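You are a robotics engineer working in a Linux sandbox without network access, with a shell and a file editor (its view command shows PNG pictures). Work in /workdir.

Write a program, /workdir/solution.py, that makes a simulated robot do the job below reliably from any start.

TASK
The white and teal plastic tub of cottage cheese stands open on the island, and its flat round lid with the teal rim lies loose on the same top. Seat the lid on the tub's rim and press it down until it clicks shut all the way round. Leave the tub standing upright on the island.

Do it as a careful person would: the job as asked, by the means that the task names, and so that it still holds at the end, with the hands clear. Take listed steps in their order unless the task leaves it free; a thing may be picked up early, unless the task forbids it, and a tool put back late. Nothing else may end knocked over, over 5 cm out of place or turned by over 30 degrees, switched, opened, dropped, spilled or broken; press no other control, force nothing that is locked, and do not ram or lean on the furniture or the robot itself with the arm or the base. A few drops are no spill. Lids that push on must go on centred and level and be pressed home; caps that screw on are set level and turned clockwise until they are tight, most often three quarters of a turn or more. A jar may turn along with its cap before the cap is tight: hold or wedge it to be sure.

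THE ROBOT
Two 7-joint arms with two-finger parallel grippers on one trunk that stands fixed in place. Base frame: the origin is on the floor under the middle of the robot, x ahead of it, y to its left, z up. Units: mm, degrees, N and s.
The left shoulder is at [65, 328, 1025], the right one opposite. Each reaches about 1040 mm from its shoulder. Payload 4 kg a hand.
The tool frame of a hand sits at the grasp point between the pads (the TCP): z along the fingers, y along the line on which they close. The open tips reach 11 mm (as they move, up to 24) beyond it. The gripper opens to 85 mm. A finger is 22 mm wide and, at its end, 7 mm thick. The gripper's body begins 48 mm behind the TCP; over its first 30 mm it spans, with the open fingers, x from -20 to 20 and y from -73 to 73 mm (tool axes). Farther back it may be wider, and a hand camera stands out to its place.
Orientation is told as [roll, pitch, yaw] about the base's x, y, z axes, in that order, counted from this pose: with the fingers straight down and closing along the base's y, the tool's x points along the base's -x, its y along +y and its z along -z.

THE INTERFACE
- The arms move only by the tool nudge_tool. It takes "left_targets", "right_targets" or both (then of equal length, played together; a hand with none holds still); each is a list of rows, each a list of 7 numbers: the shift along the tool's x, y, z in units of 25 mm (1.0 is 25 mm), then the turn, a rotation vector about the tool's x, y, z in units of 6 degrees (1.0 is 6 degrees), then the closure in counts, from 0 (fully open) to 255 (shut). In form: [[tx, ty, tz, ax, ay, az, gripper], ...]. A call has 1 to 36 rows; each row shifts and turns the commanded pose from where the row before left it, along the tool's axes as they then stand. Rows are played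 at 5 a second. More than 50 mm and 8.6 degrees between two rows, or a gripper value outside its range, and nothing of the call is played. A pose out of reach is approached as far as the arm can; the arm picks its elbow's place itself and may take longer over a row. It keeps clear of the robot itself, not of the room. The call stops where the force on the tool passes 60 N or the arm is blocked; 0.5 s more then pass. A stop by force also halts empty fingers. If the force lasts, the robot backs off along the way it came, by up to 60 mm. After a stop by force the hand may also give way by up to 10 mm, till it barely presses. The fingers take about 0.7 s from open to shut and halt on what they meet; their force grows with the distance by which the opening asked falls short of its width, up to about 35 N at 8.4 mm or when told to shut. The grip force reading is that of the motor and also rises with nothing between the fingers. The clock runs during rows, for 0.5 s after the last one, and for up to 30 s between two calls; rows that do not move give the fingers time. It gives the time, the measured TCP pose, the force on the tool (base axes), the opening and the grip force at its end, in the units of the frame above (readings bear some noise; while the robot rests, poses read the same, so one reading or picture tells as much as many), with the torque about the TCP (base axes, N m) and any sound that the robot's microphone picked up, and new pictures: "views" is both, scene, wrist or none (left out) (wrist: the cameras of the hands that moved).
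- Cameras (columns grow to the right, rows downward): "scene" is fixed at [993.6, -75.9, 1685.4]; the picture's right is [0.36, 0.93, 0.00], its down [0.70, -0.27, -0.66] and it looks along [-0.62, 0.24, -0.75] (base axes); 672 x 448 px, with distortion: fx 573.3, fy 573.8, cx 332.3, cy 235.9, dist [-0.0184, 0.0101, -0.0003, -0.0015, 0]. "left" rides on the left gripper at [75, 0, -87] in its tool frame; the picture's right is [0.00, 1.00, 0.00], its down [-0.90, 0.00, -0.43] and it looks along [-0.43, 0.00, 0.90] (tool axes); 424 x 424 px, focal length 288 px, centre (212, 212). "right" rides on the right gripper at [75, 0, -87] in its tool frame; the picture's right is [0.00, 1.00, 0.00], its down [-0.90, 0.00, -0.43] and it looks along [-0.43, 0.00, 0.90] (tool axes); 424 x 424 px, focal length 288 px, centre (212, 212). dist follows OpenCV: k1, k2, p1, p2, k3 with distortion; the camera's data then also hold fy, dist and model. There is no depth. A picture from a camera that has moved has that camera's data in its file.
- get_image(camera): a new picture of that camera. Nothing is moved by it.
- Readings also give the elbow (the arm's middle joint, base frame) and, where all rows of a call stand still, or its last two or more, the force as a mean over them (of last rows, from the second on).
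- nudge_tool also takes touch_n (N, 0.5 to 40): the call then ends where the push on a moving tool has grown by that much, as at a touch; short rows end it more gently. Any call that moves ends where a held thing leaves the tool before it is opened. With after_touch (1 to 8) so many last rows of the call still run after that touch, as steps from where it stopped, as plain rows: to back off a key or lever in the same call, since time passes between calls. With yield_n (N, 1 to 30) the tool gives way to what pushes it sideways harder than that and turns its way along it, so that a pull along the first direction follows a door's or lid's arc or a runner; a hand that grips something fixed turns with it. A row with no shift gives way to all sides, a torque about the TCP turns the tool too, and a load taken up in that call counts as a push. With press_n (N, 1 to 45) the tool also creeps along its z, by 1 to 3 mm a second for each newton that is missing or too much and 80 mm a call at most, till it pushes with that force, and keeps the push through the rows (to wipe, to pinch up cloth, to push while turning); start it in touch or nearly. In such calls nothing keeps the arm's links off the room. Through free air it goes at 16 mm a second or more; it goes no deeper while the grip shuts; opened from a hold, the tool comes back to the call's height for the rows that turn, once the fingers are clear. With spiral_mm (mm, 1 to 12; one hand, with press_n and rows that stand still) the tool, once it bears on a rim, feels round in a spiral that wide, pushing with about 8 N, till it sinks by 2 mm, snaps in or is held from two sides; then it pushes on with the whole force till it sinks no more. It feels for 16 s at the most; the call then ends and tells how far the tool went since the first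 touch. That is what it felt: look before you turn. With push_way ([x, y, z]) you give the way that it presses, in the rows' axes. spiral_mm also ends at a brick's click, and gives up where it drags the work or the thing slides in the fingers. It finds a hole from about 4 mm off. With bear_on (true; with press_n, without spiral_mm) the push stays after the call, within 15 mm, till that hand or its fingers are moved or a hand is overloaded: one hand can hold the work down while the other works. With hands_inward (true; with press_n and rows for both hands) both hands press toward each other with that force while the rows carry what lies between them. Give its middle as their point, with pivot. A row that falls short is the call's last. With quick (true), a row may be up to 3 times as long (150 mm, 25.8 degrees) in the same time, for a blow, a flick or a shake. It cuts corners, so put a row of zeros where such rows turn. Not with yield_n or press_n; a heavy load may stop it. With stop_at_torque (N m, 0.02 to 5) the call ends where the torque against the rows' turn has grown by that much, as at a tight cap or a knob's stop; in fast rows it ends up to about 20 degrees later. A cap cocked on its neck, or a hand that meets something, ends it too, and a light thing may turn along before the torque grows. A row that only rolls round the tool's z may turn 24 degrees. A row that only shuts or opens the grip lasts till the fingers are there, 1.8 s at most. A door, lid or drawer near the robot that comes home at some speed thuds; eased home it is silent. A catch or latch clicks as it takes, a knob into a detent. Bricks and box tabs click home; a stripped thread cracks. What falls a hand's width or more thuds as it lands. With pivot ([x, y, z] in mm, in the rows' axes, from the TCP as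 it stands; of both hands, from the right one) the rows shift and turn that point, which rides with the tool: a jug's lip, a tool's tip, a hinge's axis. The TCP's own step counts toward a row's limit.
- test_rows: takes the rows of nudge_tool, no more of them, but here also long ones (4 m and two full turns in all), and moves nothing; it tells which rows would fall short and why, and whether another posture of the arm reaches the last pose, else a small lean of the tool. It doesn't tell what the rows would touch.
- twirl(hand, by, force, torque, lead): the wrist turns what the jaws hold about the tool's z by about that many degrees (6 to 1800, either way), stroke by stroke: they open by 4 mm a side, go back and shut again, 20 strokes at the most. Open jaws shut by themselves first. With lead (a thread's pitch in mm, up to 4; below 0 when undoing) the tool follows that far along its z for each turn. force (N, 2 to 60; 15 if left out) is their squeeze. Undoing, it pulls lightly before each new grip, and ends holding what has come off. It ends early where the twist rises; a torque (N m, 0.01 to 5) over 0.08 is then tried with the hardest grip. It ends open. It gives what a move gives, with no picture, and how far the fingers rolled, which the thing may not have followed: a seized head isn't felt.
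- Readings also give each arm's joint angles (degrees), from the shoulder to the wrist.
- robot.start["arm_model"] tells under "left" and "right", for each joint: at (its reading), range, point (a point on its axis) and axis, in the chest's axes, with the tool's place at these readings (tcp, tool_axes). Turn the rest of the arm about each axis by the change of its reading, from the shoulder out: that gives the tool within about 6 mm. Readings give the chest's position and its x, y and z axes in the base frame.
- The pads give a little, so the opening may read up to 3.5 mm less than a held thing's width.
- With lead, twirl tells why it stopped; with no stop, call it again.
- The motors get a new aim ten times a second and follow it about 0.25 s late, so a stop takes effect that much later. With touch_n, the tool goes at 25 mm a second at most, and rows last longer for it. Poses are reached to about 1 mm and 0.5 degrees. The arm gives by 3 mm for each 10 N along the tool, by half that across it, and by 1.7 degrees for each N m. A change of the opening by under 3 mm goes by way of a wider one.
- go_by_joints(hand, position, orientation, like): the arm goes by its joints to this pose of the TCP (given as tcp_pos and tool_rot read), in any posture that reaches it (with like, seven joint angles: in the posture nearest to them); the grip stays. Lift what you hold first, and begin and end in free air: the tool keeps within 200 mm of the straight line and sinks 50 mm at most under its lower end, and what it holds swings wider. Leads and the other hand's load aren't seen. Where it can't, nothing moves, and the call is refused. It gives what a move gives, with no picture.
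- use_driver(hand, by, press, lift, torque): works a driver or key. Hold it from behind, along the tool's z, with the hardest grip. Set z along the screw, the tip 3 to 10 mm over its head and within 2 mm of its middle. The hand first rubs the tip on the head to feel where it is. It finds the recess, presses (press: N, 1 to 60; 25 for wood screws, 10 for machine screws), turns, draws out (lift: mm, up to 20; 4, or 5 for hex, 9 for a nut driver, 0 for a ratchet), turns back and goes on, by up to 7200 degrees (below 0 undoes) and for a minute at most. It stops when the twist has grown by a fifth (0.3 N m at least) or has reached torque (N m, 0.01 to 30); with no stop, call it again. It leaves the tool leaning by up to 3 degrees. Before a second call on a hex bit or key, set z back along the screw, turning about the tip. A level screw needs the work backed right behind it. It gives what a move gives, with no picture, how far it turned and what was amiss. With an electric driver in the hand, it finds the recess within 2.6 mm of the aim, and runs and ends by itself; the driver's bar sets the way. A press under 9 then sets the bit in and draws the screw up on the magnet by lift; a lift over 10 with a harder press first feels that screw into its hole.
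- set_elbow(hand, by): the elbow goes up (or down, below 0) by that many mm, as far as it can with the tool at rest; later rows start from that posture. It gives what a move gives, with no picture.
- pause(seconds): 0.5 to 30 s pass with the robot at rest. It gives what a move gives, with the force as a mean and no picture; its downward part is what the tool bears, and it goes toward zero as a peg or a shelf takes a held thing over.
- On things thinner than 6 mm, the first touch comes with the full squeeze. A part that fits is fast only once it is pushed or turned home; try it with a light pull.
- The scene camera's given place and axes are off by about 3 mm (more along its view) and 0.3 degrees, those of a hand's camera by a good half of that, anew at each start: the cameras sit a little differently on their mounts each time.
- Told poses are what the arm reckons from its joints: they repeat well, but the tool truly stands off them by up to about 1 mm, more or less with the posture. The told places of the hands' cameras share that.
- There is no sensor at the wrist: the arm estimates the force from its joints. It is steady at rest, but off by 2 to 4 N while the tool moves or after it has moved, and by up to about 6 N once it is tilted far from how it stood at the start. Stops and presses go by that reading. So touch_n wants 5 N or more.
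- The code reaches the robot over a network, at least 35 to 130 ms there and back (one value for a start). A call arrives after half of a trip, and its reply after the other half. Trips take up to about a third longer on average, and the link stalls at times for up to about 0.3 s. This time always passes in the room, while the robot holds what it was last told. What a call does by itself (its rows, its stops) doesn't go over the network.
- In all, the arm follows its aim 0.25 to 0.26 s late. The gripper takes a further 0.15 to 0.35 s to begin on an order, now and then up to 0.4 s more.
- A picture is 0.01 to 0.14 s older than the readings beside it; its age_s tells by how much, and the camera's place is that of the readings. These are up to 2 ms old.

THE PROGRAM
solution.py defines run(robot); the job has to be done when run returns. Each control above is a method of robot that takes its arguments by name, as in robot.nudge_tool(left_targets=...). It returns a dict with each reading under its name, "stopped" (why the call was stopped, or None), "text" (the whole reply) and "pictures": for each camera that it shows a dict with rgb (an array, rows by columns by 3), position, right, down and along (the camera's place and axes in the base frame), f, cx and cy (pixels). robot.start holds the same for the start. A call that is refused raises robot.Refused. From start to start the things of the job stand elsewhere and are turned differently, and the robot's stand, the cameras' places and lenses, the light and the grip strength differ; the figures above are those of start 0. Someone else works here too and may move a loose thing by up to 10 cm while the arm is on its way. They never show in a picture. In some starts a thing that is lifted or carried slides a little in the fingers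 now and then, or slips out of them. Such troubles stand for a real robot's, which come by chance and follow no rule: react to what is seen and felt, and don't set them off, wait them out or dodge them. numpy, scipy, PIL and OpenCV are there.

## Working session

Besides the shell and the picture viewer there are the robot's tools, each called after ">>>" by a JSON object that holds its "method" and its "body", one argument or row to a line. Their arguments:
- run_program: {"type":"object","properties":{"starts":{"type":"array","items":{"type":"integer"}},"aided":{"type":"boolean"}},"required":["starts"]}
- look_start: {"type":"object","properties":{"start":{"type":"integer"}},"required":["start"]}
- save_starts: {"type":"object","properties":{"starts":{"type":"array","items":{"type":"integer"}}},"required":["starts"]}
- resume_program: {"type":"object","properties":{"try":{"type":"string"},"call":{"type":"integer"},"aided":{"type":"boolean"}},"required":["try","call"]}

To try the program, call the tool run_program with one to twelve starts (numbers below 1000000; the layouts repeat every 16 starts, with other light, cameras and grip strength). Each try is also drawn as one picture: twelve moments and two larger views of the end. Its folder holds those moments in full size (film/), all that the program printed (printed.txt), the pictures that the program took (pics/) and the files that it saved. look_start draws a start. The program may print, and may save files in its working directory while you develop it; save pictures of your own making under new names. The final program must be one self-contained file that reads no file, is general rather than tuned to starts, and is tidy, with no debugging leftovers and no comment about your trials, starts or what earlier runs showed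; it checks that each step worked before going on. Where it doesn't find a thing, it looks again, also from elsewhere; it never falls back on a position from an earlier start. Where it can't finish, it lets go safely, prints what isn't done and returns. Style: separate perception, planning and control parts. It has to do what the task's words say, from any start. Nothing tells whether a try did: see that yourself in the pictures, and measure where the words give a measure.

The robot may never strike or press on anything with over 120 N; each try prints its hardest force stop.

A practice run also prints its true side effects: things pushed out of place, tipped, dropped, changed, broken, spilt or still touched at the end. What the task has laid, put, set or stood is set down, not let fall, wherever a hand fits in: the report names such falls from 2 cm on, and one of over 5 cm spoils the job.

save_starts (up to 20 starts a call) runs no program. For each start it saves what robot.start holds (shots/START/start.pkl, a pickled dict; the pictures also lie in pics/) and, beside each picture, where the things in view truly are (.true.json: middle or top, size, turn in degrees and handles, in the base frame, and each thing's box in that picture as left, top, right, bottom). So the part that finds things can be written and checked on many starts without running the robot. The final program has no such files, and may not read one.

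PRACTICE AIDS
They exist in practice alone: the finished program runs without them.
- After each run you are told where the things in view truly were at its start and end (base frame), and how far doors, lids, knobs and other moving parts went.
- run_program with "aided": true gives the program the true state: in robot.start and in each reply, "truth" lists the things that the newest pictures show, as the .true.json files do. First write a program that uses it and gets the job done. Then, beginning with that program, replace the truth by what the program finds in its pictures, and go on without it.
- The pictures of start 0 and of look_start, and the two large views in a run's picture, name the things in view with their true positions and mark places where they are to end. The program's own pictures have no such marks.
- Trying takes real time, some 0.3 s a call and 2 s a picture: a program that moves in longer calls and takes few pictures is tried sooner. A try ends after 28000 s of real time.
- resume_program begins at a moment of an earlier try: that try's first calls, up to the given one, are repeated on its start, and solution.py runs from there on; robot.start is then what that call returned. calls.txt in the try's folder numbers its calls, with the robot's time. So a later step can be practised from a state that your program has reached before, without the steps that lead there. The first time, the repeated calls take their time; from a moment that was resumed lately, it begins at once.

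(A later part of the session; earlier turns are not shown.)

View /tmp/m.png

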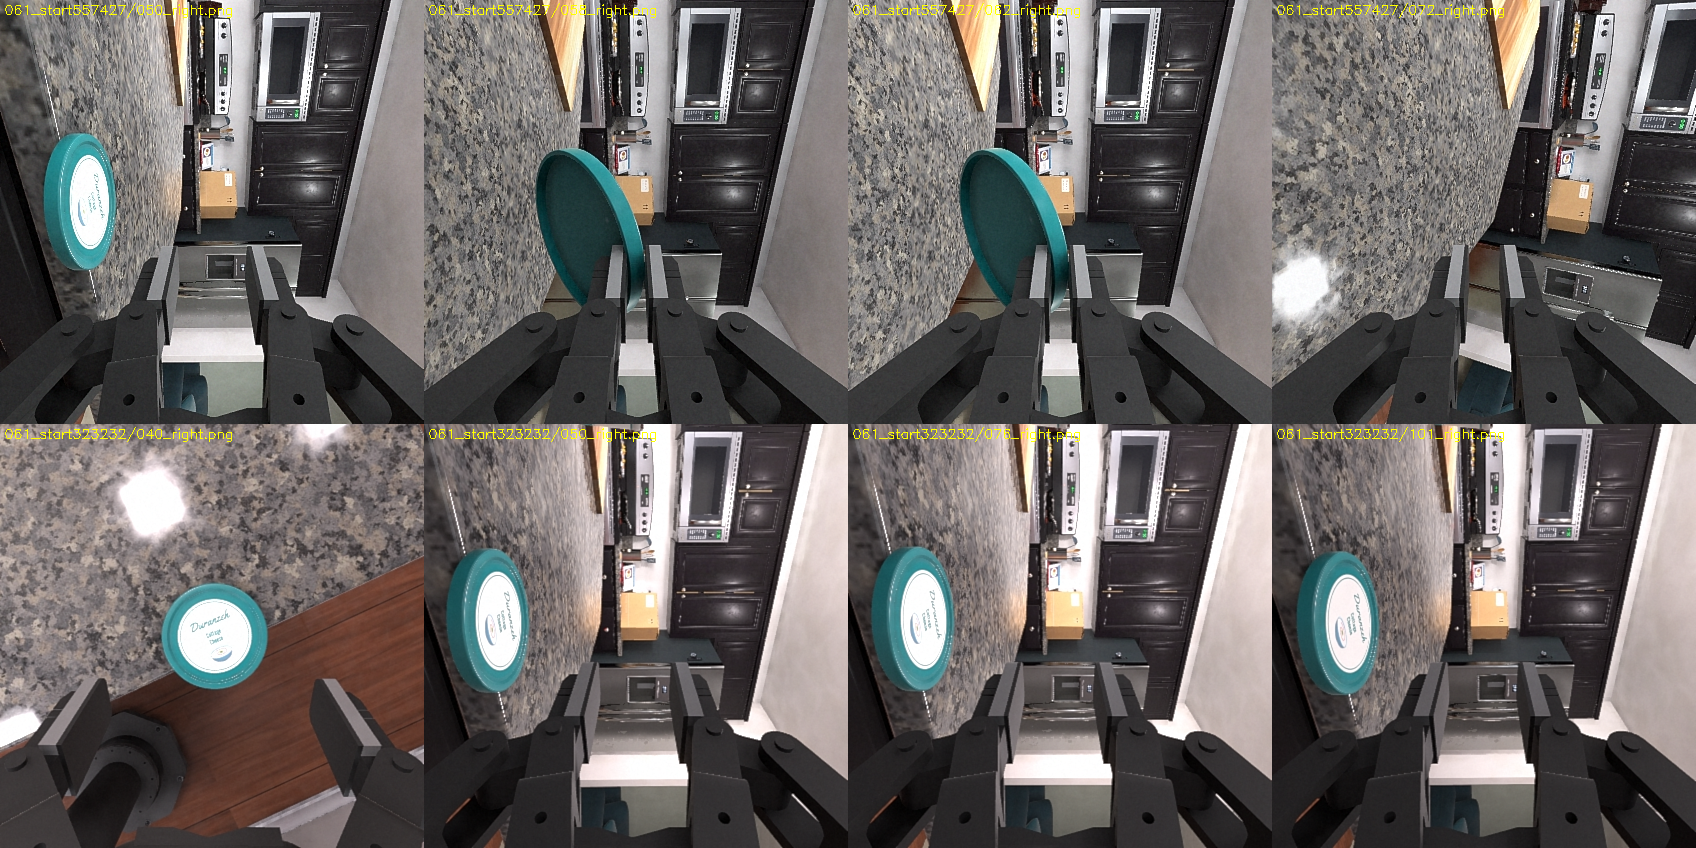

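View /tmp/m2.png

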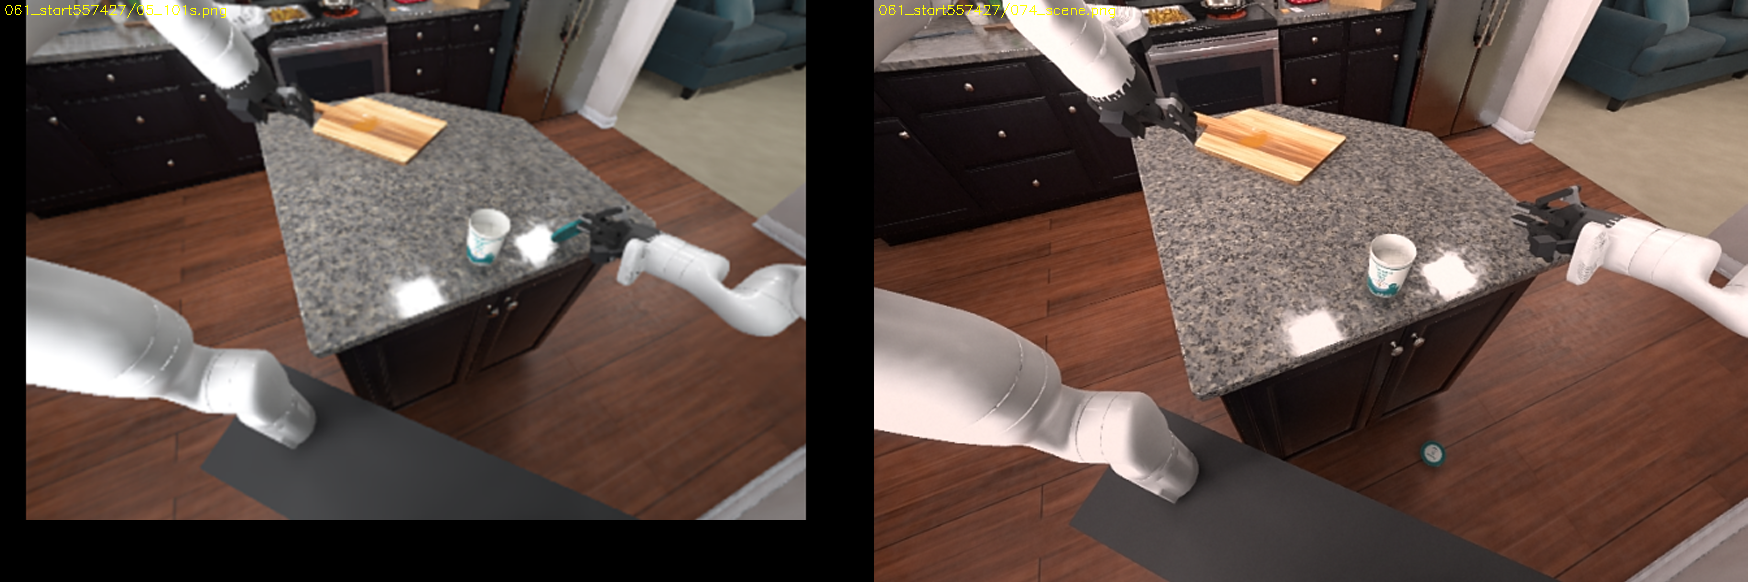

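```bash
cd /workdir; md5sum solution.py; wc -l src/*; cat src/a_head.py src/b_perc.py
```

```text
ccf0edd5198f958d2b429259b46a167e  solution.py
   67 src/a_head.py
  315 src/b_perc.py
  277 src/c_plan.py
  711 src/d_ctrl.py
 1370 total
"""Put the loose lid on the cottage cheese tub and press it shut.

The lid is wider than the gripper. One hand draws it partly over an edge of
the island, pinches it there, hooks it over the tub's rim and slides out. The
other hand watches from above, nudges the lid to the middle, presses it until
it clicks, and then presses it all the way round.

Units: mm, degrees, N. Poses are (position, axes) in the base frame.
"""
from collections import namedtuple
from contextlib import suppress
from itertools import chain

import cv2
import numpy as np
from scipy.spatial.transform import Rotation

# The things.
LID_RADIUS = 49.0
LID_HEIGHT = 9.5
SKIRT_RADIUS = 46.8     # inside the lid's skirt
LABEL_RADIUS = 33.8
LABEL_DEPTH = 1.0       # the label lies this much below the lid's top
LID_RISE = 4.5          # a loose lid on the tub stands this much above the rim
TUB_RADIUS = 45.0
TUB_FOOT_RADIUS = 35.0
TUB_HEIGHT = 109.3

# The hands, in tool axes.
CAMERA_PLACE = np.array([75.0, 0.0, -87.0])
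CAMERA_LEAN = 25.4
FULL_GAP = 85.0
TIP_REACH = 24.0
FINGER_HALF_WIDTH = 11.0
FINGER_THICKNESS = 7.0
PINCH_DEPTH = 15.0      # how far the fingertips reach in over the lid
LIMB_RADIUS = 65.0      # the links and the gripper lie within this of the arm's middle line

UP = np.array([0.0, 0.0, 1.0])


class Setback(Exception):
    """A step did not work out."""


def direction(heading):
    """Level unit vector at this angle from the base's x."""
    angle = np.radians(heading)
    return np.stack([np.cos(angle), np.sin(angle), np.zeros_like(angle)], axis=-1)


def heading_of(vector):
    return np.degrees(np.arctan2(vector[1], vector[0]))


def level(vector):
    return vector * np.array([1.0, 1.0, 0.0])


def at_height(point, height):
    return np.array([point[0], point[1], height])


def length(vector):
    return np.linalg.norm(vector, axis=-1)


# ----------------------------------------------------------------------------
# Perception
# ----------------------------------------------------------------------------

Circle = namedtuple("Circle", "centre radius share")
Lid = namedtuple("Lid", "top face_up")
Edge = namedtuple("Edge", "inward offset first last")


class View:
    """One picture with its camera, and the colour maps made from it."""

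    def __init__(self, picture, tool=None, gap=FULL_GAP):
        self.origin = np.array(picture["position"], float)
        self.axes = np.array([picture[k] for k in ("right", "down", "along")], float)
        self.matrix = np.array([[picture["f"], 0, picture["cx"]],
                                [0, picture.get("fy", picture["f"]), picture["cy"]],
                                [0, 0, 1]], float)
        self.distortion = np.array(picture.get("dist", np.zeros(5)), float)
        rgb = np.asarray(picture["rgb"], np.float32)
        self.free = np.ones(rgb.shape[:2], np.float32)
        if tool is not None:
            self._mask_fingers(tool, gap)

        soft = cv2.GaussianBlur(rgb, (0, 0), 1.5)
        high, low = soft.max(axis=2), soft.min(axis=2)
        plain = (high - low < 0.3 * high) & (high > 40) & (self.free > 0)
        grey = np.median(soft[plain], axis=0) if plain.sum() > 500 else np.full(3, 100.0)
        balanced = cv2.GaussianBlur(rgb, (0, 0), 0.7) / grey.astype(np.float32)
        red, green, blue = cv2.split(balanced)
        self.red = red
        self.light = (red + green + blue) / 3
        self.teal = (np.minimum(green, blue) - red) / (self.light + 0.2)
        self.brown = (red - np.minimum(green, blue)) / (self.light + 0.1)

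    def _mask_fingers(self, tool, gap):
        position, axes = tool
        half = gap / 2
        tip = (13, half - 2, half + 12, TIP_REACH + 2 - 13 * (gap / FULL_GAP) ** 2)
        pad = (14, half - 2, half + 20, tip[3] - 42)
        knuckle = (21, half - 2, half + 36, tip[3] - 44)
        palm = (22, min(half, 10) - 2, 75, -64)
        for pair in ((tip, pad), (knuckle, palm), (palm, (40, -2, 40, -66))):
            for side in (-1, 1):
                corners = np.array([[sign * x, side * y, z] for x, inner, outer, z in pair
                                    for sign in (-1, 1) for y in (inner, outer)])
                pixels = self.project(position + corners @ axes.T)
                cv2.fillConvexPoly(self.free, cv2.convexHull(pixels.astype(np.int32)), 0)

    def mask_arm(self, joints):
        """Count what lies behind the arm through these points as hidden."""
        points = np.linspace(joints[:-1], joints[1:], 16).reshape(-1, 3)
        depths = (points - self.origin) @ self.axes[2]
        for pixel, depth in zip(self.project(points), depths):
            if depth > LIMB_RADIUS:
                cv2.circle(self.free, pixel.astype(int).tolist(),
                           int(self.matrix[0, 0] * LIMB_RADIUS / depth), 0, cv2.FILLED)

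    def project(self, points):
        local = (points - self.origin) @ self.axes.T
        depth = np.maximum(local[..., 2], 1.0)
        x, y = np.clip(local[..., 0] / depth, -4, 4), np.clip(local[..., 1] / depth, -4, 4)
        k1, k2, p1, p2, k3 = self.distortion
        r2 = np.minimum(x * x + y * y, 1.0)
        gain = 1 + r2 * (k1 + r2 * (k2 + r2 * k3))
        bent = np.stack([x * gain + 2 * p1 * x * y + p2 * (r2 + 2 * x * x),
                         y * gain + 2 * p2 * x * y + p1 * (r2 + 2 * y * y)], axis=-1)
        pixels = bent * self.matrix.diagonal()[:2] + self.matrix[:2, 2] - 0.5
        return np.where(local[..., 2:] > 1.0, pixels, -1000.0)

    def rays(self, pixels):
        flat = cv2.undistortPoints(pixels.reshape(-1, 1, 2) + 0.5, self.matrix, self.distortion)
        return np.column_stack([flat[:, 0], np.ones(len(flat))]) @ self.axes

    def sample(self, image, points):
        """Values of a map at a 2-D array of points; NaN where they are hidden."""
        pixels = self.project(points).astype(np.float32)
        values = cv2.remap(image, pixels, None, cv2.INTER_LINEAR)
        seen = cv2.remap(self.free, pixels, None, cv2.INTER_LINEAR) > 0.99
        return np.where(seen, values, np.nan)

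    def slide_to_height(self, point, height):
        """The point on the same line of sight at another height."""
        ray = point - self.origin
        return self.origin + ray * (height - self.origin[2]) / ray[2]

    def true_place(self, circle, radius):
        """Where a circle of known radius has to be to look like this one."""
        return self.origin + (circle.centre - self.origin) * radius / circle.radius


def ring_of(normal, count=72):
    """Unit vectors all round a normal."""
    first = np.cross([0.0, 1.0, 0.0], normal)
    first /= length(first)
    angles = np.linspace(0, 2 * np.pi, count, endpoint=False)
    return np.outer(np.cos(angles), first) + np.outer(np.sin(angles), np.cross(normal, first))


def fit_circle(view, image, centre, radius, reach, least_step, normal=UP, spokes=None):
    """Fit the circle, within reach of a guess, across which the map falls outward.

    The result's share tells how much of the whole round lies on it.
    """
    full = ring_of(normal)
    spokes = full if spokes is None else spokes
    pixel = length(centre - view.origin) / view.matrix[0, 0]
    tolerance = max(0.5, 0.7 * pixel)
    random = np.random.default_rng(0)
    share = 0.0
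    for span in (max(reach, 4 * pixel), 4 * pixel):
        radii = radius + np.arange(-span, span, pixel / 4)
        profiles = view.sample(image, centre + spokes[:, None] * radii[:, None])
        falls = np.nan_to_num(profiles[:, :-8] - profiles[:, 8:])
        peak = falls.max(axis=1)
        found = peak > least_step
        if found.sum() < 12:
            return None
        near = np.abs(np.arange(falls.shape[1]) - falls.argmax(axis=1)[:, None]) <= 6
        weights = (np.maximum(falls - peak[:, None] / 2, 0) * near)[found]
        offsets = spokes[found] * (weights @ radii[4:-4] / weights.sum(axis=1))[:, None]

        # |p - c| = r is linear in c and in r^2 - |c|^2.
        plane = full[[0, len(full) // 4]]
        points = offsets @ plane.T
        design = np.column_stack([2 * points, np.ones(len(points))])
        squares = (points ** 2).sum(axis=1)
        picks = random.integers(len(points), size=(150, 3))
        trials = (np.linalg.pinv(design[picks]) @ squares[picks][..., None])[..., 0]
        sizes = np.sqrt(np.abs(trials[:, 2] + (trials[:, :2] ** 2).sum(axis=1)))
        misses = np.abs(length(points - trials[:, None, :2]) - sizes[:, None])
        misses[np.abs(sizes - radius) > span] = np.inf
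        on = misses[np.minimum(misses, tolerance).sum(axis=1).argmin()] < tolerance
        for _ in range(2):
            if on.sum() < 12:
                return None
            best = np.linalg.lstsq(design[on], squares[on], rcond=None)[0]
            radius = np.sqrt(best[2] + best[:2] @ best[:2])
            on = np.abs(length(points - best[:2]) - radius) < tolerance
        centre = centre + best[:2] @ plane
        share = on.sum() / len(full)
    return Circle(centre, radius, share)


def share_above(view, image, centre, radius, threshold, normal=UP):
    """How much of the visible part of a ring exceeds a threshold."""
    values = view.sample(image, (centre + radius * ring_of(normal))[None])
    return (values > threshold).sum() / max(np.isfinite(values).sum(), 1)


def fit_label(view, guess, reach, normal=UP):
    """The white label inside the lid's teal ring, in the plane through the guess."""
    label = fit_circle(view, view.red, guess, LABEL_RADIUS, reach, 0.15, normal)
    if label is None or label.share < 0.4:
        return None
    inside, outside = (share_above(view, view.teal, label.centre, k * label.radius, 0.15, normal)
                       for k in (0.8, 1.2))
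    return label if inside < 0.3 and outside > 0.7 else None


def find_lid(view):
    """The lid, lying level anywhere in this view, placed by its apparent size."""
    teal = ((view.teal > 0.25) & (view.free > 0)).astype(np.uint8)
    teal = cv2.morphologyEx(teal, cv2.MORPH_OPEN, np.ones((2, 2)))
    outlines = cv2.findContours(teal, cv2.RETR_EXTERNAL, cv2.CHAIN_APPROX_NONE)[0]
    for outline in sorted(outlines, key=len, reverse=True)[:8]:
        rays = view.rays(outline.astype(float))
        if len(outline) < 50 or rays[:, 2].max() > -0.3:
            continue
        middle, size = cv2.minEnclosingCircle((rays[:, :2] / -rays[:, 2:]).astype(np.float32))
        guess = view.origin + np.array([*middle, -1.0]) * LID_RADIUS / size
        label = fit_label(view, guess, 11.0)
        if label is not None:
            return Lid(view.true_place(label, LABEL_RADIUS) + UP * LABEL_DEPTH, True)
        rim = fit_circle(view, view.teal, guess, LID_RADIUS, 6.0, 0.15)
        if rim is not None and rim.share > 0.55 and all(
                share_above(view, view.teal, rim.centre, r, 0.2) > 0.9 for r in (10, 25, 40)):
            return Lid(view.true_place(rim, LID_RADIUS), False)
    return None


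def pinched_lid(tool, droop):
    """The middle and the normal of a lid pinched at its edge, which droops by an angle."""
    position, axes = tool
    ahead, top = axes[:, 2], axes[:, 1] * np.sign(axes[2, 1])
    hinge = position + (TIP_REACH - PINCH_DEPTH + 2) * ahead - LID_HEIGHT / 2 * top
    cos, sin = np.cos(np.radians(droop)), np.sin(np.radians(droop))
    normal = cos * top + sin * ahead
    return hinge + (LID_RADIUS - 2) * (cos * ahead - sin * top) + LID_HEIGHT / 2 * normal, normal


def fit_droop(view, tool):
    """How far the pinched lid droops, by its outline in the same hand's view, or None."""
    evidence = (np.clip(view.teal / 0.11, 0, 2) - 1) * view.free
    best, best_score = None, 1000.0
    for droop in range(-24, 50):
        middle, normal = pinched_lid(tool, droop)
        ring = middle + LID_RADIUS * ring_of(normal, 36)
        for offset in range(-4, 5):
            rims = [ring + offset * UP + side * LID_HEIGHT / 2 * normal for side in (-1, 1)]
            hull = cv2.convexHull(np.rint(view.project(np.vstack(rims))).astype(np.int32))
            inside = cv2.fillConvexPoly(np.zeros(evidence.shape, np.uint8), hull, 1)
            score = evidence[inside > 0].sum()
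            if score > best_score:
                best, best_score = droop, score
    return best


def tub_candidates(views, table, count=3):
    """Likely places of the tub's rim, best first, by its bright outline on the dark top."""
    xs, ys = np.meshgrid(np.arange(150, 1100, 8.0), np.arange(-700, 700, 8.0))
    places = np.column_stack([xs.ravel(), ys.ravel(), np.full(xs.size, table + TUB_HEIGHT)])
    spokes = ring_of(UP, 20)
    total = np.zeros(len(places))
    for view in views:
        shrink = 1 - TUB_HEIGHT / max(view.origin[2] - table, 1.0)
        if shrink < 0.2:
            continue
        white = np.clip((view.light - 1.1) / 0.3, 0, 1) * (view.brown < 0.25)
        tub_like = cv2.GaussianBlur(np.maximum(white, view.teal > 0.3).astype(np.float32),
                                    (0, 0), 1.5)
        # The foot as it appears in the plane of the rim, and the outline round both.
        to_foot = level(view.origin - places) * (1 - shrink)
        foot_radius = TUB_FOOT_RADIUS * shrink
        on_foot = (to_foot @ spokes.T + foot_radius > TUB_RADIUS)[..., None]
        outline = places[:, None] + np.where(on_foot, to_foot[:, None] + foot_radius * spokes,
                                             TUB_RADIUS * spokes)
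        core = places[:, None] + to_foot[:, None] * np.linspace(-0.1, 1, len(spokes))[:, None]
        inside, outside, middle = (view.sample(tub_like, points) for points in
                                   (outline - 6 * spokes, outline + 8 * spokes, core))
        score = np.nan_to_num(inside - outside - 0.25) + 0.5 * np.nan_to_num(middle - 0.7)
        total += score.mean(axis=1)
    found = []
    while len(found) < count and total.max() > 0.15:
        found.append(places[total.argmax()])
        total[length(places - found[-1]) < 70] = 0
    return found


def fit_tub(view, guess, reach=20.0):
    """The middle of the open tub's rim, seen from above, at the guess's height."""
    rim = Circle(guess, TUB_RADIUS, 0.0)
    for span in (reach, 4.0):
        spokes = ring_of(UP)
        taper = (TUB_RADIUS - TUB_FOOT_RADIUS) / TUB_HEIGHT
        wall_hidden = (spokes - taper * UP) @ (view.origin - rim.centre) < TUB_RADIUS
        rim = fit_circle(view, view.light, rim.centre, TUB_RADIUS, span, 0.12,
                         spokes=spokes[wall_hidden])
        if rim is None:
            return None
    round_enough = rim.share > 0.55 * wall_hidden.mean() and abs(rim.radius - TUB_RADIUS) < 2.0
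    white = share_above(view, view.light, rim.centre, TUB_RADIUS - 4, 1.1) > 0.7
    lid_like = any(share_above(view, view.teal, rim.centre, TUB_RADIUS + offset, 0.2) > 0.6
                   for offset in (-4, 5))
    return rim.centre if round_enough and white and not lid_like else None


def tub_emerged(before, after, rim, ahead):
    """Whether, between two views from one place, the tub came out from under the held lid."""
    spokes = ring_of(UP, 36)
    radii = LID_RADIUS + np.arange(7, 31, 4)
    points = rim + spokes[spokes @ ahead > -0.8, None] * radii[:, None]
    was = before.sample(cv2.dilate(before.light, np.ones((3, 3))), points)
    now = after.sample(after.light, points)
    teal = np.maximum(*(view.sample(view.teal, points) for view in (before, after)))
    return ((now > 1.25) & (now > 1.2 * was) & (teal < 0.15)).sum() > 3


def find_edges(views, table, around, half_size, cell):
    """Straight edges of the island's top in a square round a point that lies on it.

    An edge is the line inward . p = offset; first and last bound the part seen,
    measured along UP x inward.
    """
    steps = np.arange(-half_size, half_size, cell)
    xs, ys = np.meshgrid(around[0] + steps, around[1] + steps)
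    grid = np.stack([xs, ys, np.full_like(xs, table)], axis=-1)
    votes, seen = np.zeros(xs.shape), np.zeros(xs.shape)
    for view in views:
        floor = ((view.brown > 0.15) & (view.light < 1.2)) | (view.light < 0.5)
        stone = view.sample(1 - floor.astype(np.float32), grid)
        votes += np.nan_to_num(stone)
        seen += np.isfinite(stone)
    stone = np.where(seen > 0, votes / np.maximum(seen, 1), 0.5)
    top = (cv2.GaussianBlur(stone, (0, 0), 4.0 / cell) > 0.52) & (seen > 0)
    labels = cv2.connectedComponents(top.astype(np.uint8))[1]
    nearby = labels[top & (length(level(grid - around)) < 120)]
    if len(nearby) == 0:
        return []
    top = labels == np.bincount(nearby).argmax()
    outline = max(cv2.findContours(top.astype(np.uint8), cv2.RETR_EXTERNAL,
                                   cv2.CHAIN_APPROX_NONE)[0], key=len)[:, 0]
    known = cv2.erode((seen > 0).astype(np.uint8), np.ones((7, 7)), borderValue=0) > 0
    border = grid[outline[:, 1], outline[:, 0]][known[outline[:, 1], outline[:, 0]]]

    edges = []
    normals = direction(np.arange(0.0, 180.0, 0.5))
    band = 1.0 + 1.5 * cell
    while len(border) * cell > 70 and len(edges) < 4:
        depths = np.sort(border @ normals.T, axis=0).T
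        counts = np.array([np.searchsorted(d, d + band) - np.arange(len(d)) for d in depths])
        row, column = np.unravel_index(counts.argmax(), counts.shape)
        if counts.max() * cell < 70:
            break
        distance = np.abs(border @ normals[row] - depths[row, column] - band / 2)
        points, border = border[distance < band], border[distance > 4 * band]
        middle = points.mean(axis=0)
        inward = np.array([*np.linalg.svd((points - middle)[:, :2], full_matrices=False)[2][1], 0])
        inward *= np.sign(((grid[top] - middle) @ inward).mean())
        if ((grid[top] - middle) @ inward < -25).mean() < 0.06:
            along = points @ np.cross(UP, inward)
            edges.append(Edge(inward, middle @ inward - cell / 2, along.min(), along.max()))
    return edges
```

```bash
cd /workdir; cat src/c_plan.py
```

```text
# ----------------------------------------------------------------------------
# Planning
# ----------------------------------------------------------------------------

OVERHANG = 33.0         # how far the lid is drawn out over the island's edge
PINCH_STANDOFF = 40.0   # the pinch begins this far back
SWING_HEIGHT = 240.0    # above the island, for moves by the joints
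CARRY_HEIGHT = TUB_HEIGHT + 55.0
ROOMY_REACH = 620.0     # from the shoulder; closer in, a level hand cramps the arm
HOOK_TILT = 11.5        # the lid slopes by this much as it is hooked on
HOOK_LEAD = 3.2         # its far skirt passes the far rim by this much
HOOK_DEPTH = 3.5        # and goes this far below it
LARGEST_DROOP = 36.0    # a lid that hangs lower in the fingers is pinched anew
LAYING_PITCH = 22.0     # keeps the gripper's body off the island as the lid is laid down

Pose = namedtuple("Pose", "position axes")
Pinch = namedtuple("Pinch", "cost edge spot axes")


def axes_from(z_axis, y_hint):
    y_axis = y_hint - z_axis * (y_hint @ z_axis)
    y_axis = y_axis / length(y_axis)
    return np.column_stack([np.cross(y_axis, z_axis), y_axis, z_axis])


def overhead_axes(heading, lean):
    """Fingers down, leaning toward the heading, with the camera on the far side."""
    ahead, lean = direction(heading), np.radians(lean)
    return axes_from(ahead * np.sin(lean) - UP * np.cos(lean), np.cross(ahead, UP))


def sideways_axes(heading, pitch, y_up):
    """Fingers along the heading, one above the other."""
    pitch = np.radians(pitch)
    return axes_from(direction(heading) * np.cos(pitch) - UP * np.sin(pitch), UP * y_up)


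def fingertip_offset(axes):
    """From the TCP to the middle of the lowest edge of the shut, leaning fingertips."""
    return axes @ np.array([-FINGER_HALF_WIDTH * np.sign(axes[2, 0]), 0.0, TIP_REACH])


def by_size(limit, step):
    """0, +step, -step, ... up to the limit."""
    return sorted(np.arange(-limit, limit + step / 2, step), key=lambda v: abs(v - 0.01))


class ArmModel:
    """An arm's geometry, for postures with the elbow on top."""

    def __init__(self, model, chest):
        self.angles = np.array(model["at"])
        self.limits = np.array(model["range"])
        self.points = np.array(model["point"]) + chest
        self.joint_axes = np.array(model["axis"])
        self.tool = Pose(np.array(model["tcp"]) + chest, np.array(model["tool_axes"]).T)
        self.shoulder = self.points[1]
        self.upper_arm, self.forearm, self.hand = length(
            np.diff([self.points[1], self.points[3], self.points[5], self.tool.position], axis=0))

    def heading_to(self, point):
        return heading_of(point - self.shoulder)

    def reaches(self, pose):
        """Quick test, with margins, of stretch, wrist bend and room by the trunk."""
        wrist = pose.position - self.hand * pose.axes[:, 2]
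        span = wrist - self.shoulder
        stretch = length(span)
        if not 285 < stretch < self.upper_arm + self.forearm - 22:
            return False
        if span[0] < 90 or length(level(span)) < 150:
            return False
        along, _, upward = axes_from(span / stretch, UP).T[[2, 0, 1]]
        near = (self.upper_arm ** 2 - self.forearm ** 2 + stretch ** 2) / (2 * stretch)
        elbow = self.shoulder + near * along + np.sqrt(self.upper_arm ** 2 - near ** 2) * upward
        return (wrist - elbow) @ pose.axes[:, 2] > self.forearm * np.cos(np.radians(110))

    def forward(self, angles):
        """The tool's pose, and the joints' points and axes."""
        turns = Rotation.from_rotvec(self.joint_axes * (angles - self.angles)[:, None],
                                     degrees=True).as_matrix()
        rotation, shift, points, axes = np.eye(3), np.zeros(3), [], []
        for turn, point, axis in zip(turns, self.points, self.joint_axes):
            points.append(rotation @ point + shift)
            axes.append(rotation @ axis)
            shift = shift + rotation @ (point - turn @ point)
            rotation = rotation @ turn
        tool = Pose(rotation @ self.tool.position + shift, rotation @ self.tool.axes)
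        return tool, np.array(points), np.array(axes)

    def posture(self, pose):
        """Joint angles with the elbow on top and the wrist bent the plain way, or None."""
        bend = 1 if pose.axes[2, 2] < -0.3 else -1
        for roll in (-80, 80):
            angles = np.array([0, 20, 0, 80, 0, 60 * bend, roll], float)
            for _ in range(80):
                tool, points, axes = self.forward(angles)
                error = np.r_[(pose.position - tool.position) / 300,
                              Rotation.from_matrix(pose.axes @ tool.axes.T).as_rotvec()]
                if np.abs(error).max() < 1e-3:
                    break
                jacobian = np.vstack([np.cross(axes, tool.position - points).T / 300, axes.T])
                jacobian[:, 2] = 0
                step = np.degrees(jacobian.T @ np.linalg.solve(
                    jacobian @ jacobian.T + 1e-3 * np.eye(6), error))
                angles += step * min(1.0, 20 / np.abs(step).max())
            else:
                continue
            if angles[5] * bend < 0:
                angles[4:] = angles[4] + 180, -angles[5], angles[6] + 180
            angles = (angles + 180) % 360 - 180
            if np.all((angles > self.limits[:, 0] + 2) & (angles < self.limits[:, 1] - 2)):
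                return angles
        return None


def plan_look(model, target, distance):
    """A pose whose camera looks at the target from as nearly above as the arm allows."""
    lean = np.radians(CAMERA_LEAN)
    sight = np.array([-np.sin(lean), 0.0, np.cos(lean)])
    for slant in (*range(0, 48, 3), -5, -10, -15, -20):
        axes = overhead_axes(model.heading_to(target), CAMERA_LEAN + slant)
        pose = Pose(target - axes @ (sight * distance + CAMERA_PLACE), axes)
        if model.reaches(pose):
            return pose
    raise Setback("no pose to look from is in reach")


def plan_parking(model, height):
    """A pose out to the arm's own side, clear of the other arm's work."""
    side = np.sign(model.shoulder[1])
    return Pose(at_height(model.shoulder + [400, 130 * side, 0], height),
                overhead_axes(10 * side, 35))


def clears_tub(pose, rim):
    """Whether the shut gripper and its camera stay off the tub."""
    hull = np.array([[x * half_x + shift, y * half_y, z] for shift, half_x, half_y, z in
                     ((0, 12, 20, 0), (0, 20, 45, -40), (0, 25, 55, -65), (0, 40, 45, -90),
                      (0, 45, 45, -150), (75, 18, 45, -85))
                     for x in (-1, 0, 1) for y in (-1, 0, 1)])
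    offsets = pose.position + hull @ pose.axes.T - rim
    return not np.any((length(level(offsets)) < TUB_RADIUS + 12) & (offsets[:, 2] < 8))


def plan_fingertip(model, points, rim=None, most_lean=65):
    """Axes with which the shut fingertips get to all these points, as upright as may be."""
    for lean in (*range(15, most_lean + 1, 5), -15):
        for turn in by_size(80, 20):
            axes = overhead_axes(model.heading_to(points[0]) + turn, lean)
            poses = [Pose(point - fingertip_offset(axes), axes) for point in points]
            if all(model.reaches(pose) and (rim is None or clears_tub(pose, rim))
                   for pose in poses):
                return axes
    raise Setback("the fingertips cannot get at the lid")


def points_round(middle):
    """Where to press round the lid, close enough in not to tip the tub."""
    return middle + (TUB_FOOT_RADIUS - 11) * direction(np.arange(0.0, 360.0, 90.0))


def nudge_end(axes, rim, way):
    """Where the hand is once the side of its shut fingertips has pushed the lid to the middle."""
    across, sideways = np.abs(way @ axes[:, :2])
    slanted = (FINGER_HALF_WIDTH + LID_HEIGHT / 2 * abs(axes[2, 0])) / axes[2, 2] ** 2
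    bulge = slanted * across + FINGER_THICKNESS * sideways
    return rim - (LID_RADIUS + bulge) * way - (TIP_REACH - 11) * axes[:, 2]


def pinch_pose(middle, axes, back=0.0, lift=0.0):
    """The pose that pinches a lid with this middle, or one behind and above it."""
    reach = LID_RADIUS - PINCH_DEPTH + TIP_REACH + back
    return Pose(middle - reach * axes[:, 2] + lift * UP, axes)


def spot_at_edge(edge, near):
    """Where the middle of a lid lies that overhangs the edge, next to a point."""
    return near + edge.inward * (edge.offset + LID_RADIUS - OVERHANG - near @ edge.inward)


def way_is_free(start, end, rim):
    """Whether a sliding lid passes the tub, or at least leaves it straight away."""
    way, to_tub = level(end - start), level(rim - start)
    nearest = np.clip(to_tub @ way / max(way @ way, 1.0), 0, 1)
    return nearest < 0.01 or length(to_tub - nearest * way) > LID_RADIUS + TUB_RADIUS + 20


def plan_pinch(model, edges, middle, rim):
    """The nearest place on an edge where this arm can pinch the lid, or None.

    Its cost grows with the way there, the wrist's bend, and a tub close to the shoulder.
    """
    cramp = 4 * max(ROOMY_REACH - length(level(rim - model.shoulder)), 0)
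    options = []
    for edge in edges:
        along = np.cross(UP, edge.inward)
        for shift in by_size(400, 20):
            spot = spot_at_edge(edge, middle + shift * along)
            if (edge.first + 50 < spot @ along < edge.last - 50 and way_is_free(middle, spot, rim)
                    and all(spot @ other.inward - other.offset > 80
                            for other in edges if other is not edge)):
                options += [(length(spot - middle) + 2 * abs(turn), edge, spot, turn)
                            for turn in by_size(15, 7.5)]
    for cost, edge, spot, turn in sorted(options, key=lambda option: option[0]):
        choices = []
        for y_up in (1, -1):
            axes = sideways_axes(heading_of(edge.inward) + turn, 0, y_up)
            poses = [pinch_pose(spot, axes, back, lift) for back in (PINCH_STANDOFF, 0)
                     for lift in (SWING_HEIGHT, CARRY_HEIGHT / 2, 0)]
            if all(model.reaches(pose) and clears_tub(pose, rim) for pose in poses):
                angles = model.posture(poses[0])
                if angles is not None:
                    strain = 3 * max(abs(angles[5]) - 85, 0)
                    pinch = Pinch(cost + strain + cramp, edge, spot, axes)
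                    choices.append((abs(angles[6]), pinch))
        if choices:
            return min(choices, key=lambda choice: choice[0])[1]
    return None


def plan_lift(model, pinch, rim):
    """Places for the hand that take the lid in from the edge, low, and then up."""
    position, axes = pinch
    middle = pinched_lid(pinch, 0)[0]
    for inward in (100, 70, 40, 20, 0):
        low = position + inward * axes[:, 2] + 70 * UP
        high = low + (CARRY_HEIGHT - 70) * UP
        if inward == 0 or (way_is_free(middle, middle + inward * axes[:, 2], rim) and all(
                model.reaches(Pose(place, axes)) for place in (low, high))):
            return position + 15 * UP, low, high


def hooked_middle(rim, normal):
    """Where the middle of a sloping lid is when its skirt hooks over the far rim."""
    ahead = direction(heading_of(normal))
    downhill = np.cross(np.cross(UP, ahead), normal)
    far_skirt = rim + (TUB_RADIUS + HOOK_LEAD) * ahead - HOOK_DEPTH * UP
    return far_skirt - SKIRT_RADIUS * downhill + LID_HEIGHT / 2 * normal


def plan_hook(model, rim, y_up, droop):
    """The pose that hooks the held lid on, with room to arrive and to slide out."""
    side = -np.sign(model.shoulder[1])
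    pitch = np.clip(HOOK_TILT - droop, -12, 30)
    for turn in sorted(range(-40, 75, 5), key=lambda turn: abs(turn - 1)):
        axes = sideways_axes(model.heading_to(rim) + turn * side, pitch, y_up)
        middle, normal = pinched_lid(Pose(np.zeros(3), axes), droop)
        position = hooked_middle(rim, normal) - middle
        if all(model.reaches(Pose(position - back * axes[:, 2] + lift * UP, axes))
               for back, lift in ((0, 0), (0, 40), (80, 0))):
            return Pose(position, axes)
    raise Setback("the tub is out of the carrying hand's reach")


def plan_approach(model, start, hook, height):
    """A pose beside the tub, on the way from start if the arm can go that way."""
    ahead = heading_of(hook.axes[:, 2])
    coming = (heading_of(hook.position - start) - ahead + 180) % 360 - 180
    for turn in sorted(range(-120, 121, 10), key=lambda turn: abs(turn - coming)):
        beside = at_height(hook.position - 115 * direction(ahead + turn), height)
        if model.reaches(Pose(beside, hook.axes)):
            return Pose(beside, hook.axes)
    raise Setback("the carrying hand cannot get up to the tub")


def plan_carry(model, start, goal):
    """The poses of a straight way, or of one that arches where the arm has no room."""
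    turn = Rotation.from_matrix(goal.axes @ start.axes.T).as_rotvec()
    axes = Rotation.from_rotvec(turn / 2).as_matrix() @ start.axes
    for lift in range(0, 200, 20):
        halfway = Pose((start.position + goal.position) / 2 + lift * UP, axes)
        if model.reaches(halfway):
            return [halfway, goal] if lift else [goal]
    return [goal]
```

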